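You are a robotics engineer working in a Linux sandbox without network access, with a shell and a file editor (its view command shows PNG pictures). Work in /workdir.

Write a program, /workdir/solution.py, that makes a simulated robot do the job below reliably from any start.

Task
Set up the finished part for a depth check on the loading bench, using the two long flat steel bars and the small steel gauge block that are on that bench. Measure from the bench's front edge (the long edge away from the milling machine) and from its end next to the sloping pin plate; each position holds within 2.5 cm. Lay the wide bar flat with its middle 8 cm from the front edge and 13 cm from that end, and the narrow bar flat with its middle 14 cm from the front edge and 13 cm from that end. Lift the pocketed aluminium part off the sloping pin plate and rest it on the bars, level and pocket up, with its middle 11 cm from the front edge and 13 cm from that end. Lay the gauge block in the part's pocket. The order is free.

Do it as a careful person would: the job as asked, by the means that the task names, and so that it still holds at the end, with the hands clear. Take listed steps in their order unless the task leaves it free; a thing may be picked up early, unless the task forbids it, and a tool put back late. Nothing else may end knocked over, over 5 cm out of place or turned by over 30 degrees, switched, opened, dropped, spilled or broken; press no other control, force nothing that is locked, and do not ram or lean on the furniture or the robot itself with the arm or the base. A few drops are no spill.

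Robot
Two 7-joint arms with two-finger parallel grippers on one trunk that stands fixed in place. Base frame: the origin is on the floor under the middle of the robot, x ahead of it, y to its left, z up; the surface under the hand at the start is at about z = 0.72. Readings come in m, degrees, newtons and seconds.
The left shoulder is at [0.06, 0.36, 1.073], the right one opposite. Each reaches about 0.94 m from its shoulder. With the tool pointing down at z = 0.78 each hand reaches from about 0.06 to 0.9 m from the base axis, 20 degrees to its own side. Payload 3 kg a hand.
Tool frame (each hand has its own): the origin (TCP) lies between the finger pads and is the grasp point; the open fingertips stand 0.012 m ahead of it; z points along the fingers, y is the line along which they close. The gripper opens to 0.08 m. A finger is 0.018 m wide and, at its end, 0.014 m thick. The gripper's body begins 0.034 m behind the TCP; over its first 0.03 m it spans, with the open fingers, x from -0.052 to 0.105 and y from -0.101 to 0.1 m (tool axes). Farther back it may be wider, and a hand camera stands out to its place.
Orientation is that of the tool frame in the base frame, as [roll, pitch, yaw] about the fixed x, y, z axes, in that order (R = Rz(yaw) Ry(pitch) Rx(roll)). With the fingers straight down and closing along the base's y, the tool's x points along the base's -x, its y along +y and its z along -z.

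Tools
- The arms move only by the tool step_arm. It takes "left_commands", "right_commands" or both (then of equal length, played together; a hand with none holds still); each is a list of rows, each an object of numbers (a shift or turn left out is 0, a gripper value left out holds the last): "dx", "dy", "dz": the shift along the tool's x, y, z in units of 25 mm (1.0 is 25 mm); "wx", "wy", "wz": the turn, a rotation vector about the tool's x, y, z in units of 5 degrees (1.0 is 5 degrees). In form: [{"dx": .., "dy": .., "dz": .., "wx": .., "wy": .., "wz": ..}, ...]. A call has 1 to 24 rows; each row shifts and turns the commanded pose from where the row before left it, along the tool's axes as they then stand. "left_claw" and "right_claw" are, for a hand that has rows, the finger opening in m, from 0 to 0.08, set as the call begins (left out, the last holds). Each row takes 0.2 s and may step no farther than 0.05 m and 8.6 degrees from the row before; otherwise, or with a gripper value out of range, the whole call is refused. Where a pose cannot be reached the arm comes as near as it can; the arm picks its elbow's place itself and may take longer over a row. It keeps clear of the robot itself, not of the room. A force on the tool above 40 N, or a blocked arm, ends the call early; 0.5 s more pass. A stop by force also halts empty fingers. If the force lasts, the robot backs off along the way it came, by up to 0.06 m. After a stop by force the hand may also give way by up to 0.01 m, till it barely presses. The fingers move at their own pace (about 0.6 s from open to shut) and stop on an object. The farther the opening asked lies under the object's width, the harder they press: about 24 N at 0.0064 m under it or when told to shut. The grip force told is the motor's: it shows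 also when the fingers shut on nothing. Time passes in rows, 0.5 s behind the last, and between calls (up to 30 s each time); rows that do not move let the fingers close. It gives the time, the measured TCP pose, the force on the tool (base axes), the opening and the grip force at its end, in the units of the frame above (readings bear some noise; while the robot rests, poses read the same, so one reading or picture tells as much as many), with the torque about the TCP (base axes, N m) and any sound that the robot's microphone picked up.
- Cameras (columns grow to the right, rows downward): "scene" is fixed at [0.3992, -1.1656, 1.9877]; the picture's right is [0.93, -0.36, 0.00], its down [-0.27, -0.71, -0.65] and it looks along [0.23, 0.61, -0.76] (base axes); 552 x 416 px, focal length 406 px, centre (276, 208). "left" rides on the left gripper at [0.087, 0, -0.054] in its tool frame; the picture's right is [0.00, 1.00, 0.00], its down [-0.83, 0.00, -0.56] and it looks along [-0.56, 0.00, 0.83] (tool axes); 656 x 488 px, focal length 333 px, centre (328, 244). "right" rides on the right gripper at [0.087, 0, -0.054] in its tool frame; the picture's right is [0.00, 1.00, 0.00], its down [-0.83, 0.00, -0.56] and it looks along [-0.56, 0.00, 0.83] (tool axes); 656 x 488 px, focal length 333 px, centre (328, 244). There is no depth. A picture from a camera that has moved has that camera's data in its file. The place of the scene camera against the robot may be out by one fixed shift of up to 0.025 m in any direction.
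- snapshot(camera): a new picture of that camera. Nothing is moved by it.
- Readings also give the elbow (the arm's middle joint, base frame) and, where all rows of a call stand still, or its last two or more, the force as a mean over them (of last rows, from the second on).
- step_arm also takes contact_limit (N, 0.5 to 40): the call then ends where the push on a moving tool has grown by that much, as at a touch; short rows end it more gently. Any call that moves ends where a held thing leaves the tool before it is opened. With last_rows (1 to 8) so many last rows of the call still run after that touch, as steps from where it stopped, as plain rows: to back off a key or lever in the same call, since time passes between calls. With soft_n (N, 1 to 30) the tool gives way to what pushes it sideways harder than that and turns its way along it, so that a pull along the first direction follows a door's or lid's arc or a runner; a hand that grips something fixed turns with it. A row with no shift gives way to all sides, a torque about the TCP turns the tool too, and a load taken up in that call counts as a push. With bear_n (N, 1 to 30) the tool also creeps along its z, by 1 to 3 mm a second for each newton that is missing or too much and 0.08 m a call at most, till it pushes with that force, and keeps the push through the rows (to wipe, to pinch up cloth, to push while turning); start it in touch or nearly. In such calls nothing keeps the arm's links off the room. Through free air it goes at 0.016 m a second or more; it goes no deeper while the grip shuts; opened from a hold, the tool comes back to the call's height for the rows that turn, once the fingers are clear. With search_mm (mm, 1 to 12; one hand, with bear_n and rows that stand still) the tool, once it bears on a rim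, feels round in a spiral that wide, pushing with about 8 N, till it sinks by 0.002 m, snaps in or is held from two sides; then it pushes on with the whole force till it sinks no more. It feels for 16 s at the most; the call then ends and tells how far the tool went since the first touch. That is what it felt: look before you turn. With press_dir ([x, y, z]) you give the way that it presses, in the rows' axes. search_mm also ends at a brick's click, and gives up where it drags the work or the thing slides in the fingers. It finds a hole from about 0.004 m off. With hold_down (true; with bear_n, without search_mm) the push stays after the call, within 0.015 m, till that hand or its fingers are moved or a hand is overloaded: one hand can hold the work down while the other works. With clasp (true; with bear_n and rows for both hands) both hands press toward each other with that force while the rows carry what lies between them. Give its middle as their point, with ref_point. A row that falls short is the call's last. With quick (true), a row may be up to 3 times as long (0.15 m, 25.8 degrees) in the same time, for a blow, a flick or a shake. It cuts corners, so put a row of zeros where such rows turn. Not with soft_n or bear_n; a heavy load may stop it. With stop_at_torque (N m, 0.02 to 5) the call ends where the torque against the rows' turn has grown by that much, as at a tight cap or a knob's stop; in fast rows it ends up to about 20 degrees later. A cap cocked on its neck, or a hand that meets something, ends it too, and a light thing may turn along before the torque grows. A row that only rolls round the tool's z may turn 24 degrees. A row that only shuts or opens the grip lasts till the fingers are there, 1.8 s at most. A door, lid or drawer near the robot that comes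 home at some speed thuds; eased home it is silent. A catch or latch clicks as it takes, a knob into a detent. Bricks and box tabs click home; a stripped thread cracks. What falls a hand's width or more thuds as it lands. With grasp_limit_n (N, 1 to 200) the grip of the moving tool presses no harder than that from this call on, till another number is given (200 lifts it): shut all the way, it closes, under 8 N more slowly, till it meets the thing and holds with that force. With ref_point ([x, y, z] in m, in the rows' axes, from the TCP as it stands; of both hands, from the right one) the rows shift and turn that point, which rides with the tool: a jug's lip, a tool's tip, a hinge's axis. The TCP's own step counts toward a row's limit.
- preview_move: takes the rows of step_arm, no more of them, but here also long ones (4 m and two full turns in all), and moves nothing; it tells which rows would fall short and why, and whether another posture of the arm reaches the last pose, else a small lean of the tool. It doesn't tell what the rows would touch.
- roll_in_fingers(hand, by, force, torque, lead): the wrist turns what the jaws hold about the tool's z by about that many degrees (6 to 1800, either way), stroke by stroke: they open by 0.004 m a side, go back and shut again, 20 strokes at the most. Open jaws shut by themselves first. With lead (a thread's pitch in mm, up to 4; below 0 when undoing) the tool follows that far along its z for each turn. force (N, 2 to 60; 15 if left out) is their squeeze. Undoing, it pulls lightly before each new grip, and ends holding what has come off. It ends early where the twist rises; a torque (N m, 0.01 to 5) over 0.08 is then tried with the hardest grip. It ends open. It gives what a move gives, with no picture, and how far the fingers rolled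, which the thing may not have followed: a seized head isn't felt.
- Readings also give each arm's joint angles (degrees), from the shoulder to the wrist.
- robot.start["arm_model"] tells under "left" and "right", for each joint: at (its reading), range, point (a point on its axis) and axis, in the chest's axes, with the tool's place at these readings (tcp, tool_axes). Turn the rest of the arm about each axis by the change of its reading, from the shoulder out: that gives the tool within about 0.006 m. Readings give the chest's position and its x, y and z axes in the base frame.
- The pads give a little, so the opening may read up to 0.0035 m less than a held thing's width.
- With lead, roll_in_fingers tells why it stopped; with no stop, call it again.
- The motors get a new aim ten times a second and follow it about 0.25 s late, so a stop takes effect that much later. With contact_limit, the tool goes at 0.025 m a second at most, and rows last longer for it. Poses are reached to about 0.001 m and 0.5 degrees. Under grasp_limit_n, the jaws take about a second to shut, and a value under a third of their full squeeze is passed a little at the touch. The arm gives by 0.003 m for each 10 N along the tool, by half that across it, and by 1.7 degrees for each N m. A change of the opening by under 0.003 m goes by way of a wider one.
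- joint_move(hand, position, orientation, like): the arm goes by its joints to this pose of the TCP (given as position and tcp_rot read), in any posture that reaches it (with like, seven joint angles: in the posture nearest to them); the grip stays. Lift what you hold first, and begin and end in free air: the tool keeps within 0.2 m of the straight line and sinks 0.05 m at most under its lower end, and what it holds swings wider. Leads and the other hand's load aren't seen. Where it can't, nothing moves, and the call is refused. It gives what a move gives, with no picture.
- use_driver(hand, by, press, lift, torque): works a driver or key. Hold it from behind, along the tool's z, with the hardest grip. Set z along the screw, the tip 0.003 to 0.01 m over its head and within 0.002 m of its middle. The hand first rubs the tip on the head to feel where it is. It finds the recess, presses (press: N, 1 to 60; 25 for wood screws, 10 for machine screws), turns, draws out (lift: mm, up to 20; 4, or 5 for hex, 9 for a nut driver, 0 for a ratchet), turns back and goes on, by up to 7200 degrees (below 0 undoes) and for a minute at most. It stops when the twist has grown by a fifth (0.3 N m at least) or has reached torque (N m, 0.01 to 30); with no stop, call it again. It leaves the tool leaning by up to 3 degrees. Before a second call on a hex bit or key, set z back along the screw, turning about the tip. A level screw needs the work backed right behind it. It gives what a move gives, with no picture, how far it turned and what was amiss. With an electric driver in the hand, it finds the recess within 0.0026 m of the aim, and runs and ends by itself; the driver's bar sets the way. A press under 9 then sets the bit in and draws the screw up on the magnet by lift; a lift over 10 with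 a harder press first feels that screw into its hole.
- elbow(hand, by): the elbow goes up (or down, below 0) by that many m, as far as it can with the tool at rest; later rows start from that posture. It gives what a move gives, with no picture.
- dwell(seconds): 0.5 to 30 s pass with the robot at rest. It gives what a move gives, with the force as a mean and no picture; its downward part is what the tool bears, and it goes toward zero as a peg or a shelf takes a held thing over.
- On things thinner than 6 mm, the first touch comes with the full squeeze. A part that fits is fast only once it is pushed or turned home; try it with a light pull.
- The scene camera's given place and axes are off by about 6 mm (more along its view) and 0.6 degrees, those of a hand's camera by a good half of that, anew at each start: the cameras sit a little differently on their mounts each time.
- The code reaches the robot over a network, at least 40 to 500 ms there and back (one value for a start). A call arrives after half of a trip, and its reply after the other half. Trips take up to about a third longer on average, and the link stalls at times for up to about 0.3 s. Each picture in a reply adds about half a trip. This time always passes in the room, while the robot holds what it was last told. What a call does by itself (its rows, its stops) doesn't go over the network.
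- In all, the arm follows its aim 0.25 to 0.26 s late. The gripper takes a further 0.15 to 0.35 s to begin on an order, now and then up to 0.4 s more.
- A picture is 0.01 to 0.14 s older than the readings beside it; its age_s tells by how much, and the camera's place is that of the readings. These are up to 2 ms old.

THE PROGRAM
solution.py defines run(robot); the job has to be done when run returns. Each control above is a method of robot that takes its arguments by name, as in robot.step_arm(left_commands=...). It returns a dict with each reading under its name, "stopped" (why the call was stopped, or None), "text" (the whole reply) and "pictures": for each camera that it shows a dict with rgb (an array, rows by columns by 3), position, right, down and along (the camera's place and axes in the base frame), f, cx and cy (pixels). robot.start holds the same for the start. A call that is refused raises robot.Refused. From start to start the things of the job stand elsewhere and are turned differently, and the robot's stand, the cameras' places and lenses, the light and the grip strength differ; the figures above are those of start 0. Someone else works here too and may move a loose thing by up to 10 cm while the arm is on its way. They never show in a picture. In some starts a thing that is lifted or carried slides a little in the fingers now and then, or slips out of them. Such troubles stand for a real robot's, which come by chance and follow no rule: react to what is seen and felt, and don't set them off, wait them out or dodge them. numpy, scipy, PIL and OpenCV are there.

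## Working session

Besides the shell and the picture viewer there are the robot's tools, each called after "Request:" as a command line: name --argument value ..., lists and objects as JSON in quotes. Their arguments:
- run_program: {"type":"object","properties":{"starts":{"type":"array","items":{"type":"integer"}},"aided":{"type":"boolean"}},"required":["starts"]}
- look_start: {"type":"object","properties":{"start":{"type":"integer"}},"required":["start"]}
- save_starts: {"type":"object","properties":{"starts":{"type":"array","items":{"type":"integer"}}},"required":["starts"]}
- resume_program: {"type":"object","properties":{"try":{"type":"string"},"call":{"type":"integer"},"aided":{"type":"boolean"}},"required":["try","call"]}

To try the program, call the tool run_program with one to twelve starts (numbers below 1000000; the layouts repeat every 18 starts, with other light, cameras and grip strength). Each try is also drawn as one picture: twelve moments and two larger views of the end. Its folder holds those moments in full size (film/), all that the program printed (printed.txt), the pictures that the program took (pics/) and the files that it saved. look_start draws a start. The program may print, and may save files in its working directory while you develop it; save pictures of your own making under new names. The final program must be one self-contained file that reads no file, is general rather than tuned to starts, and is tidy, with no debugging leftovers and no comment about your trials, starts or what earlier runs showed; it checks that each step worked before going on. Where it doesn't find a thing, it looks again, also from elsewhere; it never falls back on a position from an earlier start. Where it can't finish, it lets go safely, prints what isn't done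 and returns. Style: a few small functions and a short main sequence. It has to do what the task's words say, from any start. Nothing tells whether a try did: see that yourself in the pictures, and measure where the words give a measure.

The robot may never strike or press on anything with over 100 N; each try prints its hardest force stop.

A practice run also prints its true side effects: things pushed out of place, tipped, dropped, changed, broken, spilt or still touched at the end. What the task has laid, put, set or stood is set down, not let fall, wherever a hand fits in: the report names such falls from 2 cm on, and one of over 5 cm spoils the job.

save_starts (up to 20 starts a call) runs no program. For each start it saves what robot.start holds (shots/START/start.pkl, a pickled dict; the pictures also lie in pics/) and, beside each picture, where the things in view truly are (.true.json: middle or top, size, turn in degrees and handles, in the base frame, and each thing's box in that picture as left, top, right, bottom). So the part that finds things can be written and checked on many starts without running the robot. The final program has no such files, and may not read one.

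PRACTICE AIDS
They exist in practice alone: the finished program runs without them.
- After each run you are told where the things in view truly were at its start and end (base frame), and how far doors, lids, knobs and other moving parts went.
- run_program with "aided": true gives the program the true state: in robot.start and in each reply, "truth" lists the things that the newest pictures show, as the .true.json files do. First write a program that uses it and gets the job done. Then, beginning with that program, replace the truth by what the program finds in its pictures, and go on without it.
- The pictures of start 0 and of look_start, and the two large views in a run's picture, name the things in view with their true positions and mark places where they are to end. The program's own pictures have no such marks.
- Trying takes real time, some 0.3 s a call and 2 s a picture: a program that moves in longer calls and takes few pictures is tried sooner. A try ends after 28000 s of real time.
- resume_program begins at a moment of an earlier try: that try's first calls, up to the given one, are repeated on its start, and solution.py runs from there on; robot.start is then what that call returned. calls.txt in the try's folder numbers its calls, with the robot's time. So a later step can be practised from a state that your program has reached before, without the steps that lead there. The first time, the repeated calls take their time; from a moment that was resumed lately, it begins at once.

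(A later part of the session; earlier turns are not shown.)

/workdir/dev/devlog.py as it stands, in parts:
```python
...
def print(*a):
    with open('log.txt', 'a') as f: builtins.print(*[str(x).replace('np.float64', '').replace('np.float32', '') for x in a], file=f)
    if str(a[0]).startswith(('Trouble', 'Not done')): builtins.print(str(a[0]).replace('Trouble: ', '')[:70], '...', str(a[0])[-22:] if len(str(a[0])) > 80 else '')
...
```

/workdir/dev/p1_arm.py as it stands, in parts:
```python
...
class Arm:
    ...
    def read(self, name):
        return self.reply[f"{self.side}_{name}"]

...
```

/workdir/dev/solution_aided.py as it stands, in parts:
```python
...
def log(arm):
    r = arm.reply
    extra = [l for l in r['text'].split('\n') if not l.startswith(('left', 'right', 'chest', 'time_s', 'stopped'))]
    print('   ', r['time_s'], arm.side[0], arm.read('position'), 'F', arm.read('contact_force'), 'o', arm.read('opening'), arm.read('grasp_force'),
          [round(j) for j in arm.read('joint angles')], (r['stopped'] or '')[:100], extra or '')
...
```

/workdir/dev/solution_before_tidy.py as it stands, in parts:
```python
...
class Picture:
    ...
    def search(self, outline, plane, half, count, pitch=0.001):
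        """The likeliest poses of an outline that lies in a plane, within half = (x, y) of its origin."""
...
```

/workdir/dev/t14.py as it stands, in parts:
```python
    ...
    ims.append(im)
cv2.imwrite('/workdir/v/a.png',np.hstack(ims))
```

View /workdir/v/end.png

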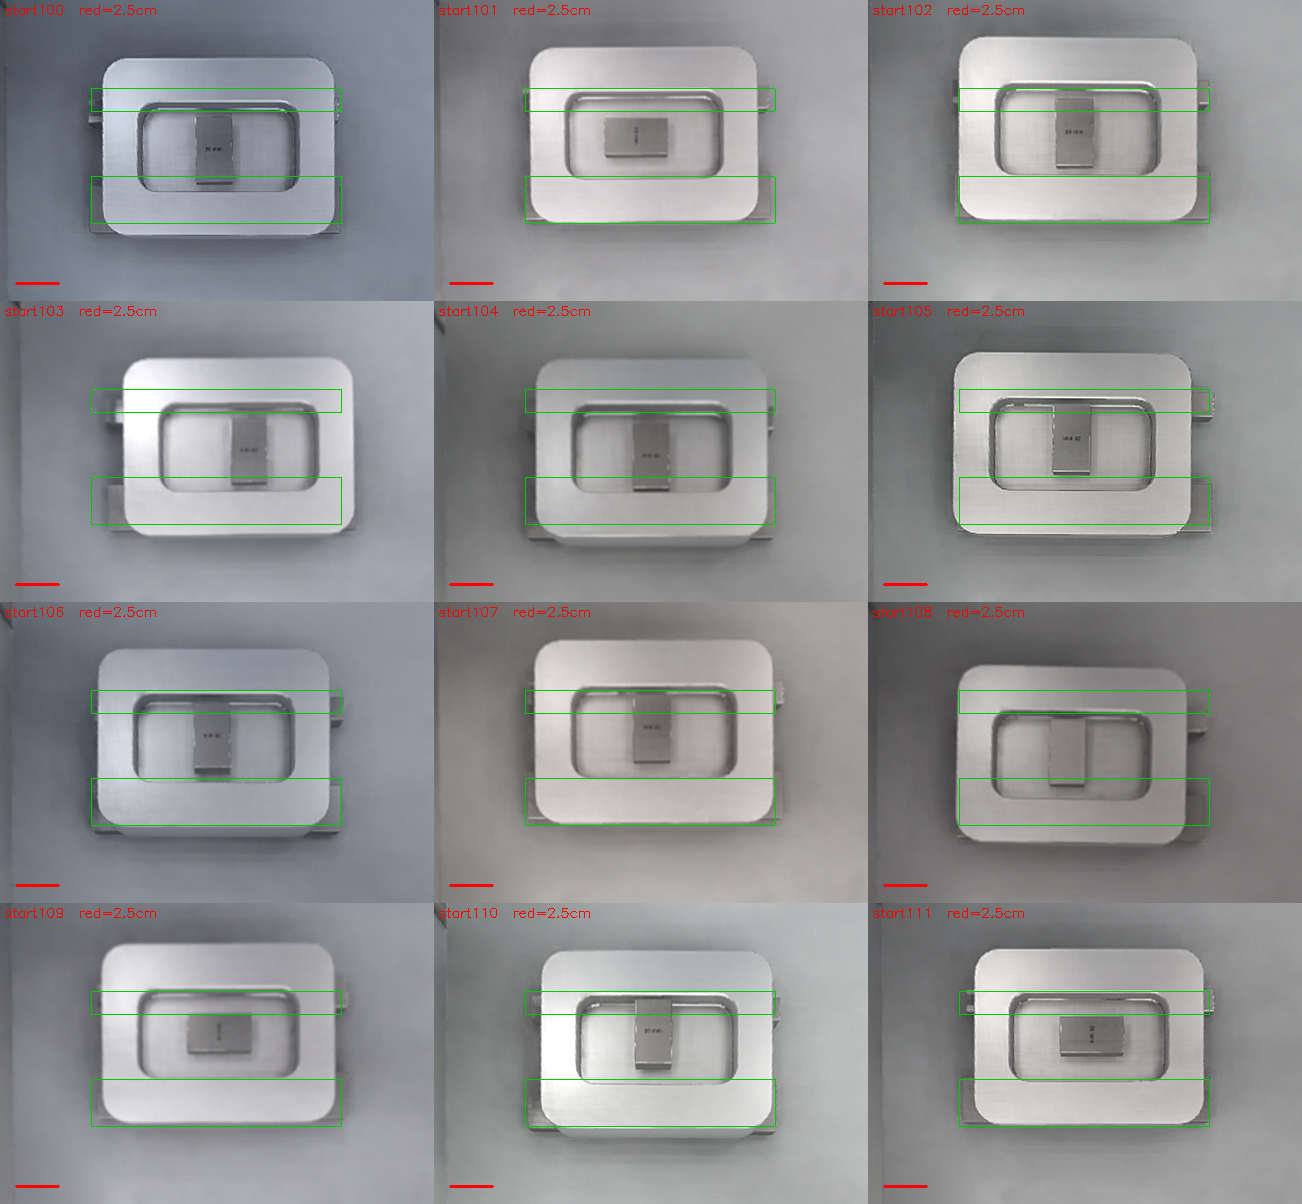

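Request:
run_program --starts '[112,113,114,115,116,117,1000,2001,3002,4003,5004,6005]' --aided false

```text
start 112: the program ran to its end; ended at 286 s after 155 calls; force stops 0; side effects: none; picture: runs/022_start112/film.png
truly, at the start (base frame, m): steel parallel middle [0.626, -0.315, 0.725], turned -90.0 degrees; loading bench top top [0.91, -0.47, 0.72], turned -90.0 degrees; steel parallel middle [0.717, -0.2, 0.725], turned -90.0 degrees; milled part middle [0.416, 0.323, 0.946], turned -90.0 degrees; gauge block middle [0.698, -0.371, 0.724], turned -172.0 degrees
truly, at the end (base frame, m): loading bench top top [0.91, -0.47, 0.72], turned -90.0 degrees; milled part middle [0.671, -0.001, 0.742], turned -90.0 degrees; gauge block middle [0.669, 0.0, 0.749], turned -90.0 degrees
truly, parts that move: digital scale tare button slides from 0 (shut) to 2 (open) mm: -0 at the start, -0 to -0 on the way, -0 at the end
Done: the part rests on the bars, the block in its pocket.

start 113: the program ran to its end; ended at 318 s after 155 calls; force stops 0; side effects: none; picture: runs/022_start113/film.png
truly, at the start (base frame, m): steel parallel middle [0.609, -0.389, 0.725], turned -90.0 degrees; loading bench top top [0.81, -0.42, 0.72], turned -90.0 degrees; steel parallel middle [0.51, -0.253, 0.725], turned -90.0 degrees; milled part middle [0.316, 0.373, 0.946], turned -90.0 degrees; gauge block middle [0.808, -0.212, 0.724], turned -113.0 degrees
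truly, at the end (base frame, m): steel parallel middle [0.542, 0.049, 0.725], turned -90.0 degrees; loading bench top top [0.81, -0.42, 0.72], turned -90.0 degrees; steel parallel middle [0.603, 0.05, 0.725], turned -90.0 degrees; milled part middle [0.573, 0.052, 0.742], turned -90.0 degrees; gauge block middle [0.575, 0.054, 0.749], turned -91.0 degrees
truly, parts that move: digital scale tare button slides from 0 (shut) to 2 (open) mm: -0 at the start, -0 to -0 on the way, -0 at the end; gauge slider slides from 0 (shut) to 90 (open) mm: 1.5 at the start, 1.5 to 1.5 on the way, 1.5 at the end; first stand drawer slides from 0 (shut) to 340 (open) mm: 0 at the start, 0 to 0 on the way, 0 at the end; second stand drawer slides from 0 (shut) to 340 (open) mm: 0 at the start, 0 to 0 on the way, 0 at the end
Done: the part rests on the bars, the block in its pocket.

start 114: the program ran to its end; ended at 8641 s after 3834 calls; force stops 0; side effects: part was dropped, not set down; picture: runs/022_start114/film.png
truly, at the start (base frame, m): steel parallel middle [0.685, -0.46, 0.725], turned -90.0 degrees; loading bench top top [0.81, -0.47, 0.72], turned -90.0 degrees; steel parallel middle [0.564, -0.206, 0.725], turned -90.0 degrees; milled part middle [0.316, 0.323, 0.946], turned -90.0 degrees; gauge block middle [0.596, -0.36, 0.724], turned -139.0 degrees
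truly, at the end (base frame, m): steel parallel middle [0.54, 0.0, 0.725], turned -90.0 degrees; loading bench top top [0.81, -0.47, 0.72], turned -90.0 degrees; steel parallel middle [0.601, -0.001, 0.725], turned -90.0 degrees; milled part middle [0.722, 0.1, 0.768], turned 13.0 degrees; gauge block middle [0.596, -0.36, 0.724], turned -139.0 degrees
truly, parts that move: digital scale tare button slides from 0 (shut) to 2 (open) mm: -0 at the start, -0 to -0 on the way, -0 at the end; first stand drawer slides from 0 (shut) to 340 (open) mm: 0 at the start, 0 to 0 on the way, 0 at the end; second stand drawer slides from 0 (shut) to 340 (open) mm: 0 at the start, 0 to 0 on the way, 0 at the end; gauge slider slides from 0 (shut) to 90 (open) mm: 1.5 at the start, 1.5 to 1.5 on the way, 1.5 at the end
Trouble: the wide bar has moved
Trouble: the right arm stopped: stopped in row 14 (right hand): the held thing left the tool; the commanded pose is now the measured one
Trouble: the part was not found
Trouble: the part was not found
Trouble: the part was not found
Trouble: the part was not found
Trouble: the part was not found
Trouble: the part was not found
Trouble: the part was not found
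Trouble: the part was not found
Trouble: the part was not found
Trouble: the part was not found
Trouble: the part was not found
Trouble: the part was not found
Trouble: the part was not found
Trouble: the part was not found
Trouble: the part was not found
Trouble: the part was not found
Trouble: the part was not found
Trouble: the part was not found
Trouble: the part was not found
Trouble: the part has moved
Trouble: the part was not found
Trouble: the part was not found
Trouble: the part was not found
Trouble: the part was not found
Trouble: the part was not found
Trouble: the part was not found
Trouble: the part was not found
Trouble: the part was not found
Not done: the part is not in its place.

start 115: the program ran to its end; ended at 750 s after 361 calls; force stops 1, the hardest at 40 N; side effects: none; picture: runs/022_start115/film.png
truly, at the start (base frame, m): steel parallel middle [0.475, -0.179, 0.725], turned -90.0 degrees; loading bench top top [0.81, -0.47, 0.72], turned -90.0 degrees; steel parallel middle [0.671, -0.415, 0.725], turned -90.0 degrees; milled part middle [0.316, 0.323, 0.946], turned -90.0 degrees; gauge block middle [0.724, -0.381, 0.724], turned -90.0 degrees
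truly, at the end (base frame, m): steel parallel middle [0.542, -0.002, 0.725], turned -90.0 degrees; loading bench top top [0.81, -0.47, 0.72], turned -90.0 degrees; milled part middle [0.573, -0.002, 0.742], turned -90.0 degrees; gauge block middle [0.575, -0.002, 0.749], turned -90.0 degrees
truly, parts that move: digital scale tare button slides from 0 (shut) to 2 (open) mm: -0 at the start, -0 to -0 on the way, -0 at the end
Trouble: the wide bar slipped out
Trouble: the wide bar slipped out
Trouble: the right arm stopped: stopped in row 19 (right hand): the held thing left the tool; the commanded pose is now the measured one
Trouble: the right arm stopped: stopped in row 7 (right hand): the held thing left the tool; the commanded pose is now the measured one
Trouble: the right arm stopped: stopped in row 10 (right hand): the held thing left the tool; the commanded pose is now the measured one
Done: the part rests on the bars, the block in its pocket.

start 116: the program ran to its end; ended at 473 s after 265 calls; force stops 0; side effects: none; picture: runs/022_start116/film.png
truly, at the start (base frame, m): steel parallel middle [0.591, -0.064, 0.725], turned -90.0 degrees; loading bench top top [0.81, -0.47, 0.72], turned -90.0 degrees; steel parallel middle [0.516, -0.329, 0.725], turned -90.0 degrees; milled part middle [0.316, 0.323, 0.946], turned -90.0 degrees; gauge block middle [0.64, -0.107, 0.724], turned -53.0 degrees
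truly, at the end (base frame, m): steel parallel middle [0.538, -0.002, 0.725], turned -90.0 degrees; loading bench top top [0.81, -0.47, 0.72], turned -90.0 degrees; milled part middle [0.568, -0.002, 0.742], turned -90.0 degrees; gauge block middle [0.569, -0.001, 0.749], turned -90.0 degrees
truly, parts that move: digital scale tare button slides from 0 (shut) to 2 (open) mm: -0 at the start, -0 to -0 on the way, -0 at the end
Trouble: the right hand lost its load
Trouble: the gauge block slipped out
Trouble: the right arm stopped: stopped in row 13 (right hand): the held thing left the tool; the commanded pose is now the measured one
Done: the part rests on the bars, the block in its pocket.

start 117: the program ran to its end; ended at 304 s after 154 calls; force stops 0; side effects: none; picture: runs/022_start117/film.png
truly, at the start (base frame, m): steel parallel middle [0.5, -0.158, 0.725], turned -90.0 degrees; loading bench top top [0.81, -0.47, 0.72], turned -90.0 degrees; steel parallel middle [0.642, -0.181, 0.725], turned -90.0 degrees; milled part middle [0.316, 0.323, 0.946], turned -90.0 degrees; gauge block middle [0.593, -0.437, 0.724], turned 19.0 degrees
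truly, at the end (base frame, m): steel parallel middle [0.542, -0.001, 0.725], turned -90.0 degrees; loading bench top top [0.81, -0.47, 0.72], turned -90.0 degrees; steel parallel middle [0.603, 0.0, 0.725], turned -90.0 degrees; milled part middle [0.573, 0.001, 0.742], turned -90.0 degrees; gauge block middle [0.573, 0.0, 0.749], turned 90.0 degrees
truly, parts that move: digital scale tare button slides from 0 (shut) to 2 (open) mm: -0 at the start, -0 to -0 on the way, -0 at the end; gauge slider slides from 0 (shut) to 90 (open) mm: 1.5 at the start, 1.5 to 1.5 on the way, 1.5 at the end
Done: the part rests on the bars, the block in its pocket.

start 1000: the program ran to its end; ended at 447 s after 256 calls; force stops 0; side effects: none; picture: runs/022_start1000/film.png
truly, at the start (base frame, m): steel parallel middle [0.473, -0.293, 0.725], turned -90.0 degrees; loading bench top top [0.81, -0.47, 0.72], turned -90.0 degrees; steel parallel middle [0.658, 0.01, 0.725], turned -90.0 degrees; milled part middle [0.316, 0.323, 0.946], turned -90.0 degrees; gauge block middle [0.828, -0.234, 0.724], turned -77.0 degrees
truly, at the end (base frame, m): steel parallel middle [0.542, 0.0, 0.725], turned -90.0 degrees; loading bench top top [0.81, -0.47, 0.72], turned -90.0 degrees; steel parallel middle [0.602, 0.0, 0.725], turned -90.0 degrees; milled part middle [0.573, -0.007, 0.742], turned -90.0 degrees; gauge block middle [0.574, -0.01, 0.749], turned -90.0 degrees
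truly, parts that move: digital scale tare button slides from 0 (shut) to 2 (open) mm: -0 at the start, -0 to -0 on the way, -0 at the end; gauge slider slides from 0 (shut) to 90 (open) mm: 1.5 at the start, 1.5 to 1.5 on the way, 1.5 at the end
Trouble: the right arm stopped: stopped in row 11 (right hand): the held thing left the tool; the commanded pose is now the measured one
Trouble: the right arm stopped: stopped in row 3 (right hand): the held thing left the tool; the commanded pose is now the measured one
Trouble: the right hand lost its load
Done: the part rests on the bars, the block in its pocket.

start 2001: the program ran to its end; ended at 401 s after 215 calls; force stops 0; side effects: none; picture: runs/022_start2001/film.png
truly, at the start (base frame, m): steel parallel middle [0.596, -0.609, 0.725], turned -135.0 degrees; loading bench top top [0.523, -0.693, 0.72], turned -135.0 degrees; steel parallel middle [0.4, -0.569, 0.725], turned -135.0 degrees; milled part middle [0.735, 0.218, 0.946], turned -135.0 degrees; gauge block middle [0.772, -0.631, 0.724], turned 48.0 degrees
truly, at the end (base frame, m): steel parallel middle [0.667, -0.17, 0.725], turned -135.0 degrees; loading bench top top [0.523, -0.693, 0.72], turned -135.0 degrees; steel parallel middle [0.711, -0.217, 0.725], turned -135.0 degrees; milled part middle [0.687, -0.192, 0.742], turned 45.0 degrees; gauge block middle [0.689, -0.193, 0.749], turned 136.0 degrees
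truly, parts that move: gauge slider slides from 0 (shut) to 90 (open) mm: 1.5 at the start, 1.5 to 1.5 on the way, 1.5 at the end; digital scale tare button slides from 0 (shut) to 2 (open) mm: -0 at the start, -0 to -0 on the way, -0 at the end
Trouble: the part slipped out
Done: the part rests on the bars, the block in its pocket.

start 3002: the program ran to its end; ended at 352 s after 194 calls; force stops 0; side effects: none; picture: runs/022_start3002/film.png
truly, at the start (base frame, m): steel parallel middle [0.858, -0.285, 0.725], turned -90.0 degrees; loading bench top top [0.96, -0.42, 0.72], turned -90.0 degrees; steel parallel middle [0.726, -0.247, 0.725], turned -90.0 degrees; milled part middle [0.466, 0.373, 0.946], turned -90.0 degrees; gauge block middle [0.726, -0.097, 0.724], turned 164.0 degrees
truly, at the end (base frame, m): steel parallel middle [0.692, 0.046, 0.725], turned -89.0 degrees; loading bench top top [0.96, -0.42, 0.72], turned -90.0 degrees; milled part middle [0.724, 0.051, 0.742], turned -90.0 degrees; gauge block middle [0.725, 0.052, 0.749], turned 90.0 degrees
truly, parts that move: digital scale tare button slides from 0 (shut) to 2 (open) mm: -0 at the start, -0 to -0 on the way, -0 at the end
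Trouble: the wide bar did not come to rest at its goal's height
Done: the part rests on the bars, the block in its pocket.

start 4003: the program ran to its end; ended at 3189 s after 2094 calls; force stops 0; side effects: parallel on the floor; parallel was dropped, not set down; picture: runs/022_start4003/film.png
truly, at the start (base frame, m): steel parallel middle [0.475, -0.179, 0.725], turned -90.0 degrees; loading bench top top [0.81, -0.47, 0.72], turned -90.0 degrees; steel parallel middle [0.671, -0.415, 0.725], turned -90.0 degrees; milled part middle [0.316, 0.323, 0.946], turned -90.0 degrees; gauge block middle [0.724, -0.381, 0.724], turned -90.0 degrees
truly, at the end (base frame, m): steel parallel middle [0.345, -0.146, 0.005], turned -82.0 degrees; loading bench top top [0.81, -0.47, 0.72], turned -90.0 degrees; steel parallel middle [0.671, -0.415, 0.725], turned -90.0 degrees; milled part middle [0.316, 0.323, 0.946], turned -90.0 degrees; gauge block middle [0.724, -0.381, 0.724], turned -90.0 degrees
truly, parts that move: digital scale tare button slides from 0 (shut) to 2 (open) mm: -0 at the start, -0 to -0 on the way, -0 at the end; gauge slider slides from 0 (shut) to 90 (open) mm: 1.5 at the start, 1.5 to 1.5 on the way, 1.5 at the end
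Trouble: the right hand lost its load
Trouble: the right arm stopped: stopped in row 4 (right hand): the held thing left the tool; the commanded pose is now the measured one
Trouble: the wide bar was not found
Trouble: the wide bar was not found
Trouble: the wide bar was not found
Trouble: the wide bar was not found
Trouble: the wide bar was not found
Trouble: the wide bar was not found
Trouble: the wide bar was not found
Trouble: the wide bar was not found
Trouble: the wide bar was not found
Trouble: the wide bar was not found
Trouble: the wide bar was not found
Trouble: the wide bar was not found
Trouble: the wide bar was not found
Trouble: the wide bar was not found
Trouble: the wide bar was not found
Trouble: the wide bar was not found
Trouble: the wide bar was not found
Trouble: the wide bar was not found
Trouble: the wide bar was not found
Trouble: the wide bar was not found
Trouble: the wide bar was not found
Trouble: the wide bar was not found
Trouble: the wide bar was not found
Trouble: the wide bar was not found
Trouble: the wide bar was not found
Trouble: the wide bar was not found
Trouble: the wide bar was not found
Trouble: the wide bar was not found
Trouble: the wide bar was not found
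Trouble: the wide bar was not found
Not done: the wide bar is not in its place.

start 5004: the program ran to its end; ended at 298 s after 167 calls; force stops 0; side effects: none; picture: runs/022_start5004/film.png
truly, at the start (base frame, m): steel parallel middle [0.687, -0.234, 0.725], turned -90.0 degrees; loading bench top top [0.86, -0.42, 0.72], turned -90.0 degrees; steel parallel middle [0.632, -0.355, 0.725], turned -90.0 degrees; milled part middle [0.366, 0.373, 0.946], turned -90.0 degrees; gauge block middle [0.845, -0.178, 0.724], turned -164.0 degrees
truly, at the end (base frame, m): steel parallel middle [0.583, 0.047, 0.725], turned -91.0 degrees; loading bench top top [0.86, -0.42, 0.72], turned -90.0 degrees; steel parallel middle [0.642, 0.048, 0.725], turned -90.0 degrees; milled part middle [0.615, 0.052, 0.742], turned -90.0 degrees; gauge block middle [0.616, 0.055, 0.749], turned 180.0 degrees
truly, parts that move: digital scale tare button slides from 0 (shut) to 2 (open) mm: -0 at the start, -0 to -0 on the way, -0 at the end; gauge slider slides from 0 (shut) to 90 (open) mm: 1.5 at the start, 1.5 to 1.5 on the way, 1.5 at the end
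Trouble: the narrow bar has moved
Done: the part rests on the bars, the block in its pocket.

start 6005: the program ran to its end; ended at 498 s after 271 calls; force stops 0; side effects: none; picture: runs/022_start6005/film.png
truly, at the start (base frame, m): steel parallel middle [0.645, -0.212, 0.725], turned -90.0 degrees; loading bench top top [0.86, -0.47, 0.72], turned -90.0 degrees; steel parallel middle [0.691, -0.29, 0.725], turned -90.0 degrees; milled part middle [0.366, 0.323, 0.946], turned -90.0 degrees; gauge block middle [0.912, -0.291, 0.724], turned -151.0 degrees
truly, at the end (base frame, m): steel parallel middle [0.596, -0.003, 0.725], turned -91.0 degrees; loading bench top top [0.86, -0.47, 0.72], turned -90.0 degrees; steel parallel middle [0.657, -0.003, 0.725], turned -90.0 degrees; milled part middle [0.629, 0.0, 0.742], turned -90.0 degrees; gauge block middle [0.629, 0.005, 0.749], turned 179.0 degrees
truly, parts that move: digital scale tare button slides from 0 (shut) to 2 (open) mm: -0 at the start, -0 to -0 on the way, -0 at the end; gauge slider slides from 0 (shut) to 90 (open) mm: 1.5 at the start, 1.5 to 1.5 on the way, 1.5 at the end; first stand drawer slides from 0 (shut) to 340 (open) mm: 0 at the start, 0 to 0 on the way, 0 at the end; second stand drawer slides from 0 (shut) to 340 (open) mm: 0 at the start, 0 to 0 on the way, 0 at the end
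Trouble: the narrow bar has moved
Trouble: something is in the fingers' way at the narrow bar
Trouble: something is in the fingers' way at the narrow bar
Trouble: something is in the fingers' way at the narrow bar
Trouble: the narrow bar has moved
Trouble: the gauge block has moved
Trouble: the gauge block has moved
Done: the part rests on the bars, the block in its pocket.
```

View /workdir/runs/022_start114/film.png

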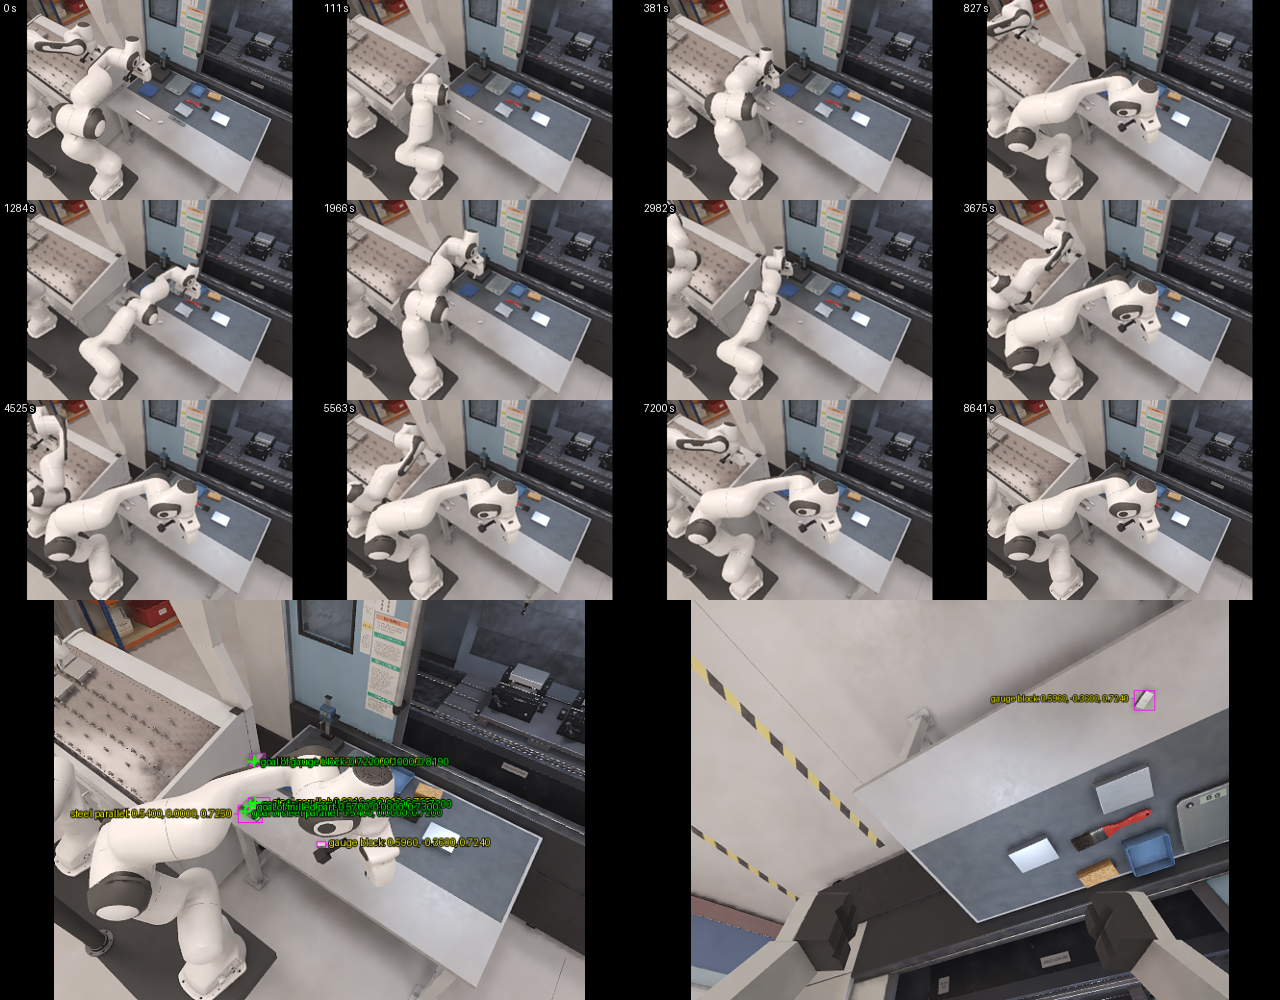

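```bash
cd /workdir; head -c 600 runs/022_start114/calls.txt; echo; grep -n -i "left the tool" runs/022_start114/calls.txt | head; awk 'NR>=95 && NR<=150' runs/022_start114/calls.txt | cut -c1-170
```

```text
1 4.4 s step_arm
2 5.1 s step_arm
3 5.2 s snapshot
4 6.2 s preview_move
5 8.3 s step_arm
6 8.4 s snapshot
7 13.9 s step_arm
8 14.0 s preview_move
9 19.3 s step_arm
10 20.5 s step_arm
11 21.6 s step_arm
12 21.7 s snapshot
13 21.9 s preview_move
14 23.1 s step_arm
15 27.0 s step_arm
16 27.1 s snapshot
17 30.5 s preview_move
18 32.0 s step_arm
19 32.8 s step_arm
20 32.8 s snapshot
21 36.0 s step_arm
22 39.1 s step_arm
23 39.2 s preview_move
24 43.1 s step_arm
25 43.2 s snapshot
26 44.7 s preview_move
27 47.6 s step_arm
28 47.7 s snapshot
29 49.0 s preview_move
30 52.0 s step_arm
31 52.0 s snapsho
95 156.6 s step_arm
96 158.9 s step_arm
97 159.9 s step_arm
98 159.9 s preview_move
99 161.6 s step_arm
100 166.0 s step_arm
101 166.0 s snapshot
102 167.4 s preview_move
103 168.5 s step_arm
104 168.6 s snapshot
105 175.4 s step_arm
106 176.7 s step_arm
107 176.8 s preview_move
108 179.9 s step_arm
109 180.7 s step_arm
110 180.8 s snapshot
111 184.4 s step_arm
112 187.5 s step_arm
113 187.6 s preview_move
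114 193.7 s step_arm
115 197.0 s step_arm
116 197.7 s step_arm
117 199.1 s step_arm
118 199.1 s snapshot
119 200.1 s step_arm
120 204.5 s step_arm
121 205.2 s step_arm
122 207.4 s step_arm
123 208.1 s step_arm
124 209.3 s step_arm
125 212.7 s step_arm
126 215.9 s step_arm
127 217.7 s step_arm
128 219.8 s step_arm
129 219.9 s preview_move
130 224.9 s step_arm
131 224.9 s snapshot
132 232.7 s step_arm
133 233.8 s step_arm
134 233.9 s preview_move
135 236.6 s step_arm
136 236.7 s snapshot
137 239.9 s preview_move
138 242.5 s step_arm
139 242.5 s snapshot
140 249.3 s step_arm
141 249.3 s preview_move
142 253.4 s step_arm
143 253.5 s snapshot
144 256.9 s preview_move
145 260.2 s step_arm
146 260.3 s snapshot
147 267.8 s step_arm
148 267.9 s preview_move
149 271.0 s step_arm
150 271.1 s snapshot
```

```bash
cd /workdir; cat > dev/mos.py <<'EOF'
# mos.py RUN first count : mosaic of the program's own pictures
import sys,glob,json,numpy as np,cv2
run,first,n=sys.argv[1],int(sys.argv[2]),int(sys.argv[3])
fs=sorted(glob.glob(f'/workdir/runs/{run}/pics/*.png'),key=lambda f:int(f.split('/')[-1].split('_')[0]))
fs=[f for f in fs if int(f.split('/')[-1].split('_')[0])>=first][:n]
T=[]
for f in fs:
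    im=cv2.resize(cv2.imread(f),(492,366),interpolation=cv2.INTER_AREA); cv2.putText(im,f.split('/')[-1],(4,16),0,0.5,(0,0,255),1); T.append(im)
while len(T)%3: T.append(T[0]*0)
cv2.imwrite('/workdir/v/a.png',np.vstack([np.hstack(T[i:i+3]) for i in range(0,len(T),3)]))
EOF
ls runs/022_start114/pics | grep png | sort -n | head -30 | tr '\n' ' '; echo; ls runs/022_start4003/pics | grep png | sort -n | head -20 | tr '\n' ' '; sed -n 20,62p runs/022_start4003/calls.txt | tr '\n' ';'; python3 dev/mos.py 022_start114 125 6
```

```text
000_left.png 000_right.png 000_scene.png 004_right.png 007_right.png 015_left.png 020_left.png 025_left.png 031_right.png 035_right.png 039_right.png 042_right.png 046_right.png 050_right.png 053_right.png 058_right.png 064_right.png 067_right.png 072_right.png 095_right.png 098_right.png 103_right.png 123_right.png 126_right.png 133_left.png 143_right.png 158_right.png 164_left.png 167_left.png 172_right.png 
000_left.png 000_right.png 000_scene.png 003_right.png 007_right.png 016_left.png 021_left.png 026_left.png 032_right.png 036_right.png 040_right.png 043_right.png 047_right.png 051_right.png 054_right.png 060_right.png 079_left.png 086_right.png 089_right.png 093_right.png 20 34.2 s step_arm;21 34.3 s snapshot;22 37.4 s step_arm;23 40.5 s step_arm;24 40.6 s preview_move;25 44.6 s step_arm;26 44.6 s snapshot;27 45.9 s preview_move;28 48.7 s step_arm;29 48.8 s snapshot;30 50.3 s preview_move;31 53.1 s step_arm;32 53.1 s snapshot;33 54.7 s preview_move;34 57.7 s step_arm;35 57.8 s snapshot;36 59.0 s preview_move;37 61.8 s step_arm;38 61.9 s snapshot;39 62.9 s preview_move;40 65.9 s step_arm;41 66.0 s snapshot;42 66.5 s preview_move;43 69.3 s step_arm;44 69.3 s snapshot;45 71.2 s preview_move;46 75.6 s step_arm;47 76.8 s step_arm;48 76.8 s snapshot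;49 77.8 s step_arm;50 81.8 s step_arm;51 82.6 s step_arm;52 84.8 s step_arm;53 85.5 s step_arm;54 86.7 s step_arm;55 87.5 s step_arm;56 89.5 s step_arm;57 91.1 s step_arm;58 92.5 s step_arm;59 97.7 s step_arm;60 97.8 s preview_move;61 101.0 s step_arm;62 101.7 s step_arm;
```

View /workdir/v/a.png

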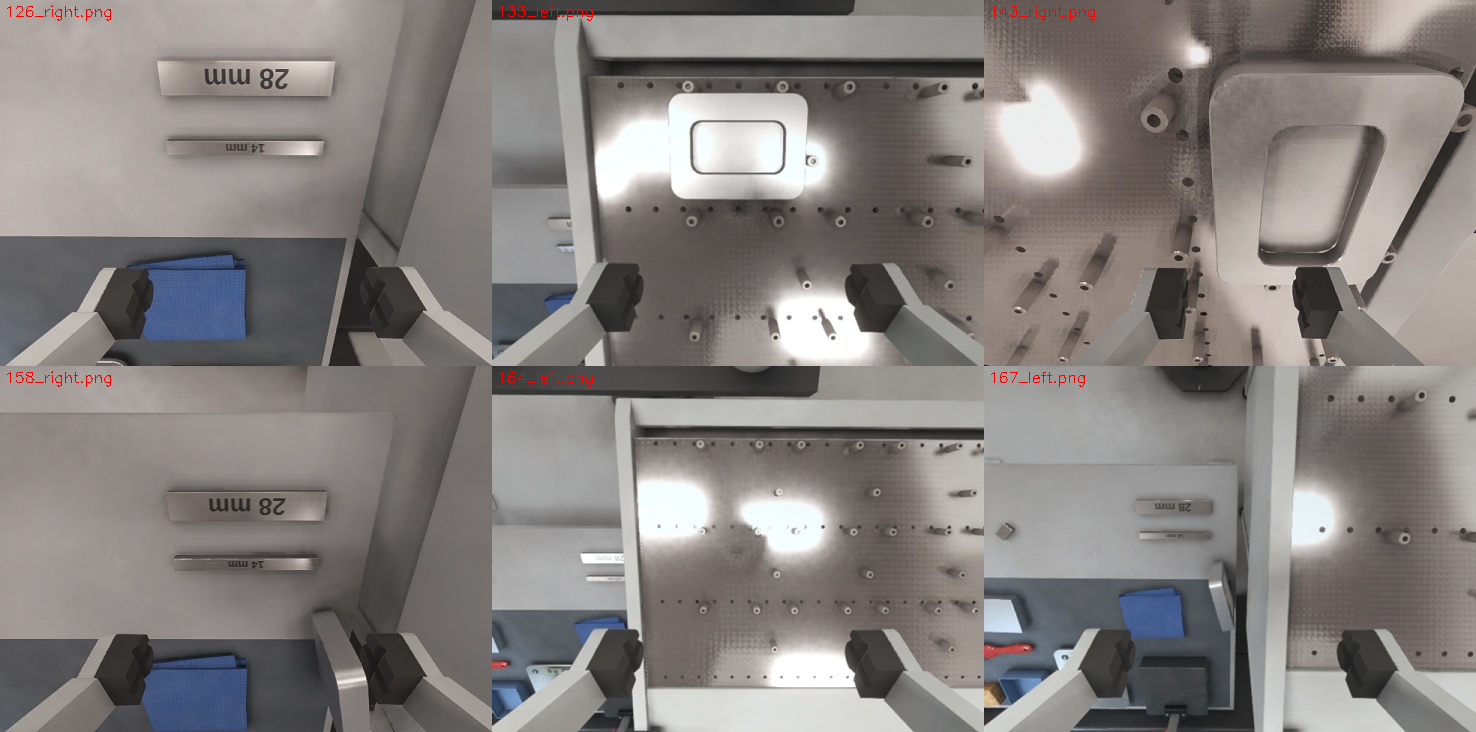

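```bash
cd /workdir; python3 dev/mos.py 022_start4003 51 9; sed -n 62,100p runs/022_start4003/calls.txt | tr '\n' ';'; echo; cat dev/devlog.py; cat dev/t17.py; cat dev/lg.sh
```

```text
62 101.7 s step_arm;63 101.8 s snapshot;64 105.0 s step_arm;65 108.2 s step_arm;66 108.2 s preview_move;67 113.2 s step_arm;68 113.3 s snapshot;69 114.8 s preview_move;70 117.6 s step_arm;71 117.6 s snapshot;72 119.1 s preview_move;73 120.3 s step_arm;74 120.4 s snapshot;75 121.0 s preview_move;76 123.8 s step_arm;77 123.9 s snapshot;78 125.7 s preview_move;79 130.2 s step_arm;80 131.4 s step_arm;81 131.5 s snapshot;82 132.4 s step_arm;83 136.4 s step_arm;84 137.1 s step_arm;85 139.5 s step_arm;86 140.2 s step_arm;87 141.4 s step_arm;88 142.6 s step_arm;89 144.4 s step_arm;90 146.5 s step_arm;91 148.1 s step_arm;92 149.4 s step_arm;93 154.6 s step_arm;94 154.6 s preview_move;95 157.8 s step_arm;96 158.6 s step_arm;97 158.7 s snapshot;98 161.8 s step_arm;99 165.0 s step_arm;100 165.1 s preview_move;
import pickle
import builtins
import time
def print(*a):
    with open('log.txt', 'a') as f: builtins.print(*[str(x).replace('np.float64', '').replace('np.float32', '') for x in a], file=f)
    if str(a[0]).startswith(('Trouble', 'Not done')): builtins.print(str(a[0]).replace('Trouble: ', '')[:70], '...', str(a[0])[-22:] if len(str(a[0])) > 80 else '')
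TAG = ['']
COUNT = [0]
TRUTH = {}
def tt(things):
    T = {}
    for t in things or []:
        n = t['name']
        if n == 'steel parallel': n = 'wide bar' if t['size'][1] > 0.02 else 'narrow bar'
        T[{'loading bench top': 'bench', 'milled part': 'part'}.get(n, n)] = t
    return T
def miss(name, pose):
    if pose is None: return None
    if name not in TRUTH: return '@%.3f %.3f %.3f y%.0f t%.0f' % (*pose[:3, 3], heading(pose), np.degrees(np.arccos(min(1, pose[2, 2]))))
    t = TRUTH[name]
    if name == 'bench':
        b = frame(*t['top'], t['yaw'] + 90) @ frame(-0.35, 0.6); e = inv(b @ frame(0.11, -0.13)) @ pose @ frame(0.11, -0.13)
        return 'e%.0f %.0f y%.1f' % (*e[:2, 3] * 1000, heading(e))
    e = (pose @ frame(z=-SIZE[name][2] / 2))[:3, 3] - t['centre']
    return 'e%.0f %.0f %.0f y%.0f t%.0f/%.0f' % (*e * 1000, wrap(heading(pose) - t['yaw'] - (90 if name == BLOCK else 0), 180), np.degrees(np.arccos(min(1, pose[2, 2]))), t['tilt'])
def log(arm):
    r = arm.reply
    extra = [l for l in r['text'].split('\n') if not l.startswith(('left', 'right', 'chest', 'time_s', 'stopped'))]
    print('     ', r['time_s'], arm.side[0], arm.read('position'), 'F', arm.read('contact_force'), 'o', arm.read('opening'), arm.read('grasp_force'),
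          [round(j) for j in arm.read('joint angles')], (r['stopped'] or '')[:200 if 'after the stop' in (r['stopped'] or '') else 60], [e for e in extra if 'so far' not in e] or '')
def keep(arm, shot):
    COUNT[0] += 1
    picture = dict(shot['pictures'][arm.side], tool=arm.pose, opening=arm.read('opening'))
    TRUTH.update(tt(shot.get('truth')))
    d = {k: v for k, v in picture.items() if k != 'rgb'}
    d['png'] = cv2.imencode('.png', picture['rgb'])[1]
    pickle.dump({'pic': d, 'truth': shot.get('truth'), 'tag': TAG[0], 'side': arm.side}, open('k%03d.pkl' % COUNT[0], 'wb'))
    print('    picture', COUNT[0], TAG[0], 'cpu', round(time.process_time()))


import glob,re,sys
import numpy as np
for r in sorted(glob.glob(f'/workdir/runs/{sys.argv[1]}_start*')):
    L=open(r+'/log.txt').read().split('\n'); o=[]
    for i,l in enumerate(L):
        if l.startswith('  near') and l.endswith(('/14','/16','/15')):
            try:
                a,b,c=[re.match(r'\s+[\d.]+ ([rl]) \[(.*?)\] F \[(.*?)\] o ([\d.]+) ([\d.]+)',L[i+k]) for k in (4,5,6)]
                d=np.array(eval(b[2]))-eval(a[2]); 
                res=next((k for k in range(7,16) if L[i+k].startswith(('Trouble','  short'))),None)
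                o.append('%s dx%.1f F%.0f>%.0f g%.0f %s'%(a[1],d[0]*1000,eval(b[3])[0],eval(c[3])[0],float(b[5]),'ok' if res is None or L[i+res].startswith('  short') else 'SLIP@%d'%(res-7)))
            except Exception as e: pass
    print(r[-11:],o)
#!/bin/bash
# lg.sh run : summary log ; A=1 all lines
if [ -n "$A" ]; then grep -v picture runs/$1/log.txt; else grep -v '^     \|picture\|  view' runs/$1/log.txt; fi | sed "s/[']//g" | cut -c1-${W:-150}
```

View /workdir/v/a.png

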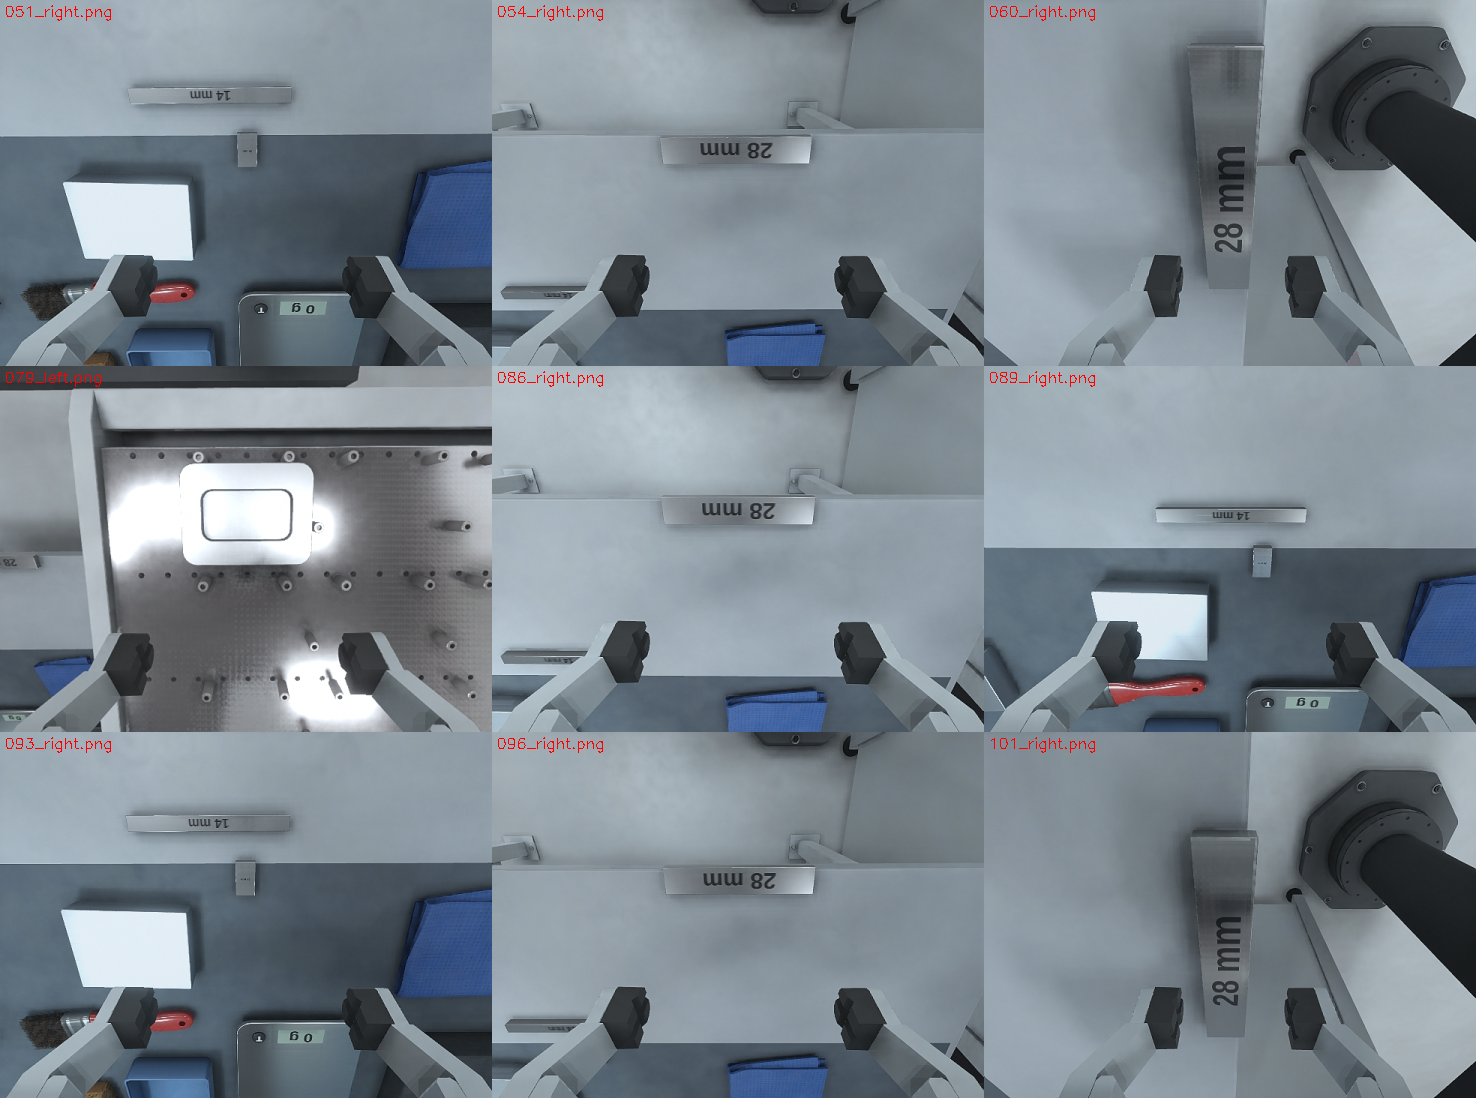

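```bash
cd /workdir; ls runs | cut -c1-3 | uniq -c | tr '\n' ' '; cat > dev/t18.py <<'EOF'
import glob,re,sys,numpy as np
pat=re.compile(r'\s+([\d.]+) ([rl]) \[(.*?)\] F \[(.*?)\] o ([\d.]+) ([\d.]+)')
n=0
for r in sorted(glob.glob('/workdir/runs/0*')):
    try: L=open(r+'/log.txt').read().split('\n')
    except: continue
    if int(r[14:17])<int(sys.argv[1]): continue
    idx=[i for i,l in enumerate(L) if l.startswith('TRANSFER')]+[len(L)]
    for a,b in zip(idx,idx[1:]):
        if not L[a].startswith('TRANSFER part'): continue
        S=L[a:b]
        sh=[i for i,l in enumerate(S) if l.startswith('  short')]
        if not sh: continue
        n+=1
        tr=[i for i,l in enumerate(S) if l.startswith('Trouble')]
        if tr and re.search('left the tool|lost its|slipped|held thing',S[tr[0]]):
            M=[pat.match(l) for l in S[sh[0]:tr[0]]]; M=[m for m in M if m]
            after=[l for l in S[tr[0]:] if l.startswith('  inspect part')]
            print(r[14:],M[-1][2],'from z %.2f'%eval(M[0][3])[2],'calls',len(M),'t %.1f'%(float(M[-1][1])-float(M[1][1])),'at',M[-1][3],'|',after[0][14:55] if after else '', '|',L[-2][:20])
print(n)
EOF
python3 dev/t18.py 8
```

```text
      1 002       1 003       6 004       1 005       6 006      12 007       2 008      12 009       1 010       1 011       1 012       1 013      12 014      12 015       1 016       1 017      12 018      12 019       8 020      12 021      12 022 009_start40 r from z 0.97 calls 5 t 6.7 at 0.6571, 0.1684, 1.0721 |  [((0.56), (0.57), 'e-2 -0 2 y0 t16/16'), | Not done: the gauge 
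009_start49 r from z 0.97 calls 4 t 3.4 at 0.3977, 0.3319, 1.0349 |  [((0.47), (0.47), 'e8 2 -7 y1 t14/14'),  | Not done: the part i
014_start53 r from z 0.97 calls 6 t 9.0 at 0.6204, 0.1046, 1.0789 |  [((0.19), 'e-202 4 5 y2 t9/0'), ((0.16), | Done: the part rests
015_start48 r from z 0.97 calls 3 t 1.9 at 0.3737, 0.3757, 1.0092 |  [((0.37), 'e-3 -1 -2 y0 t14/14'), ((0.34 | Not done: the part i
015_start54 r from z 0.97 calls 3 t 1.6 at 0.3765, 0.3723, 1.0112 |  [((0.38), 'e-3 -3 -0 y1 t14/14'), ((0.38 | Done: the part rests
015_start54 r from z 0.97 calls 7 t 12.3 at 0.6494, 0.0305, 0.8522 |  [((0.37), 'e-1 -4 -0 y1 t6/7'), ((0.37), | Done: the part rests
015_start55 r from z 0.97 calls 4 t 4.6 at 0.5228, 0.2577, 1.0633 |  [((0.43), 'e1 -2 2 y0 t14/14'), ((0.42), | Done: the part rests
015_start56 l from z 0.97 calls 6 t 13.9 at 0.763, 0.0495, 0.7948 |  [((0.47), 'e2 -2 3 y-0 t0/0'), ((0.47),  | Done: the part rests
015_start60 r from z 0.97 calls 3 t 1.2 at 0.3301, 0.3182, 1.0121 |  [((0.42), 'e1 -4 -13 y-1 t4/5'), ((0.41) | Done: the part rests
018_start66 l from z 0.97 calls 3 t 1.1 at 0.3827, 0.3711, 1.0143 |  0.38 e-1 -2 -2 y0 t14/14 [((0.19), 'e-24 | Done: the part rests
018_start66 r from z 0.97 calls 4 t 5.4 at 0.5933, 0.2917, 1.0654 |  0.44 e-2 -3 -0 y-0 t14/14 [((0.22), 'e-3 | Done: the part rests
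018_start74 l from z 0.97 calls 3 t 1.3 at 0.4902, 0.3765, 1.0147 |  0.38 e5 2 -2 y-0 t14/14 [((0.14), 'e-9 1 | Done: the part rests
019_start79 r from z 0.97 calls 3 t 1.2 at 0.3224, 0.3248, 1.0108 |  0.41 e-6 1 -1 y0 t14/14 [((0.22), 'e-23  | Done: the part rests
019_start79 r from z 0.97 calls 3 t 1.2 at 0.3331, 0.3073, 1.0173 |  0.36 e-7 2 -2 y0 t14/14 [((0.17), 'e-19  | Done: the part rests
019_start79 r from z 0.97 calls 3 t 1.2 at 0.3322, 0.3198, 1.016 |  0.3 e-7 2 -1 y0 t14/14 [((0.22), 'e-21 1 | Done: the part rests
019_start79 r from z 0.97 calls 4 t 2.4 at 0.3317, 0.3322, 1.0104 |  0.31 e-6 1 -2 y0 t14/14 [((0.18), 'e-20  | Done: the part rests
019_start79 r from z 0.97 calls 3 t 1.8 at 0.3184, 0.3077, 1.0074 |  0.28 e-6 1 -2 y0 t14/14 [((0.21), 'e-24  | Done: the part rests
019_start79 r from z 0.97 calls 4 t 2.1 at 0.3206, 0.3061, 1.0093 |  0.28 e-7 2 -1 y0 t14/14 [((0.2), 'e-24 1 | Done: the part rests
019_start79 r from z 0.97 calls 3 t 1.2 at 0.3296, 0.302, 1.0139 |  0.3 e-7 1 -0 y0 t14/14 [((0.15), 'e-21 - | Done: the part rests
019_start79 r from z 0.97 calls 3 t 1.3 at 0.3219, 0.32, 1.0046 |  0.29 e-6 0 -2 y-0 t14/14 [((0.17), 'e-23 | Done: the part rests
019_start79 r from z 0.97 calls 3 t 1.5 at 0.3183, 0.3354, 1.0099 |  0.29 e-7 0 -2 y0 t14/14 [((0.19), 'e-23  | Done: the part rests
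019_start79 r from z 0.97 calls 3 t 1.8 at 0.3205, 0.3032, 1.0091 |  0.29 e-7 1 -2 y0 t14/14 [((0.19), 'e-23  | Done: the part rests
019_start79 r from z 0.97 calls 3 t 1.2 at 0.3242, 0.3166, 1.0078 |  0.28 e-7 1 -1 y-0 t14/14 [((0.18), 'e-23 | Done: the part rests
019_start81 r from z 0.97 calls 3 t 1.3 at 0.3359, 0.322, 1.0168 |  0.41 e-4 -1 -0 y-0 t14/14 [((0.15), 'e-1 | Done: the part rests
019_start81 r from z 0.97 calls 3 t 2.0 at 0.326, 0.3039, 1.0106 |  0.33 e-5 -0 -0 y0 t14/14 [((0.18), 'e-21 | Done: the part rests
019_start81 r from z 0.97 calls 5 t 8.9 at 0.5344, 0.1553, 1.0642 |  0.4 e-4 -1 -1 y0 t15/16 [((0.19), 'e114  | Done: the part rests
019_start83 r from z 0.97 calls 3 t 1.2 at 0.3888, 0.3252, 1.0172 |  0.4 e2 3 -1 y-0 t14/14 [((0.17), 'e-14 1 | Done: the part rests
019_start88 l from z 0.97 calls 5 t 6.6 at 0.6524, 0.3034, 1.0718 |  0.19 e214 -65 81 y-66 t14/15 [((0.18), ' | Done: the part rests
112
```

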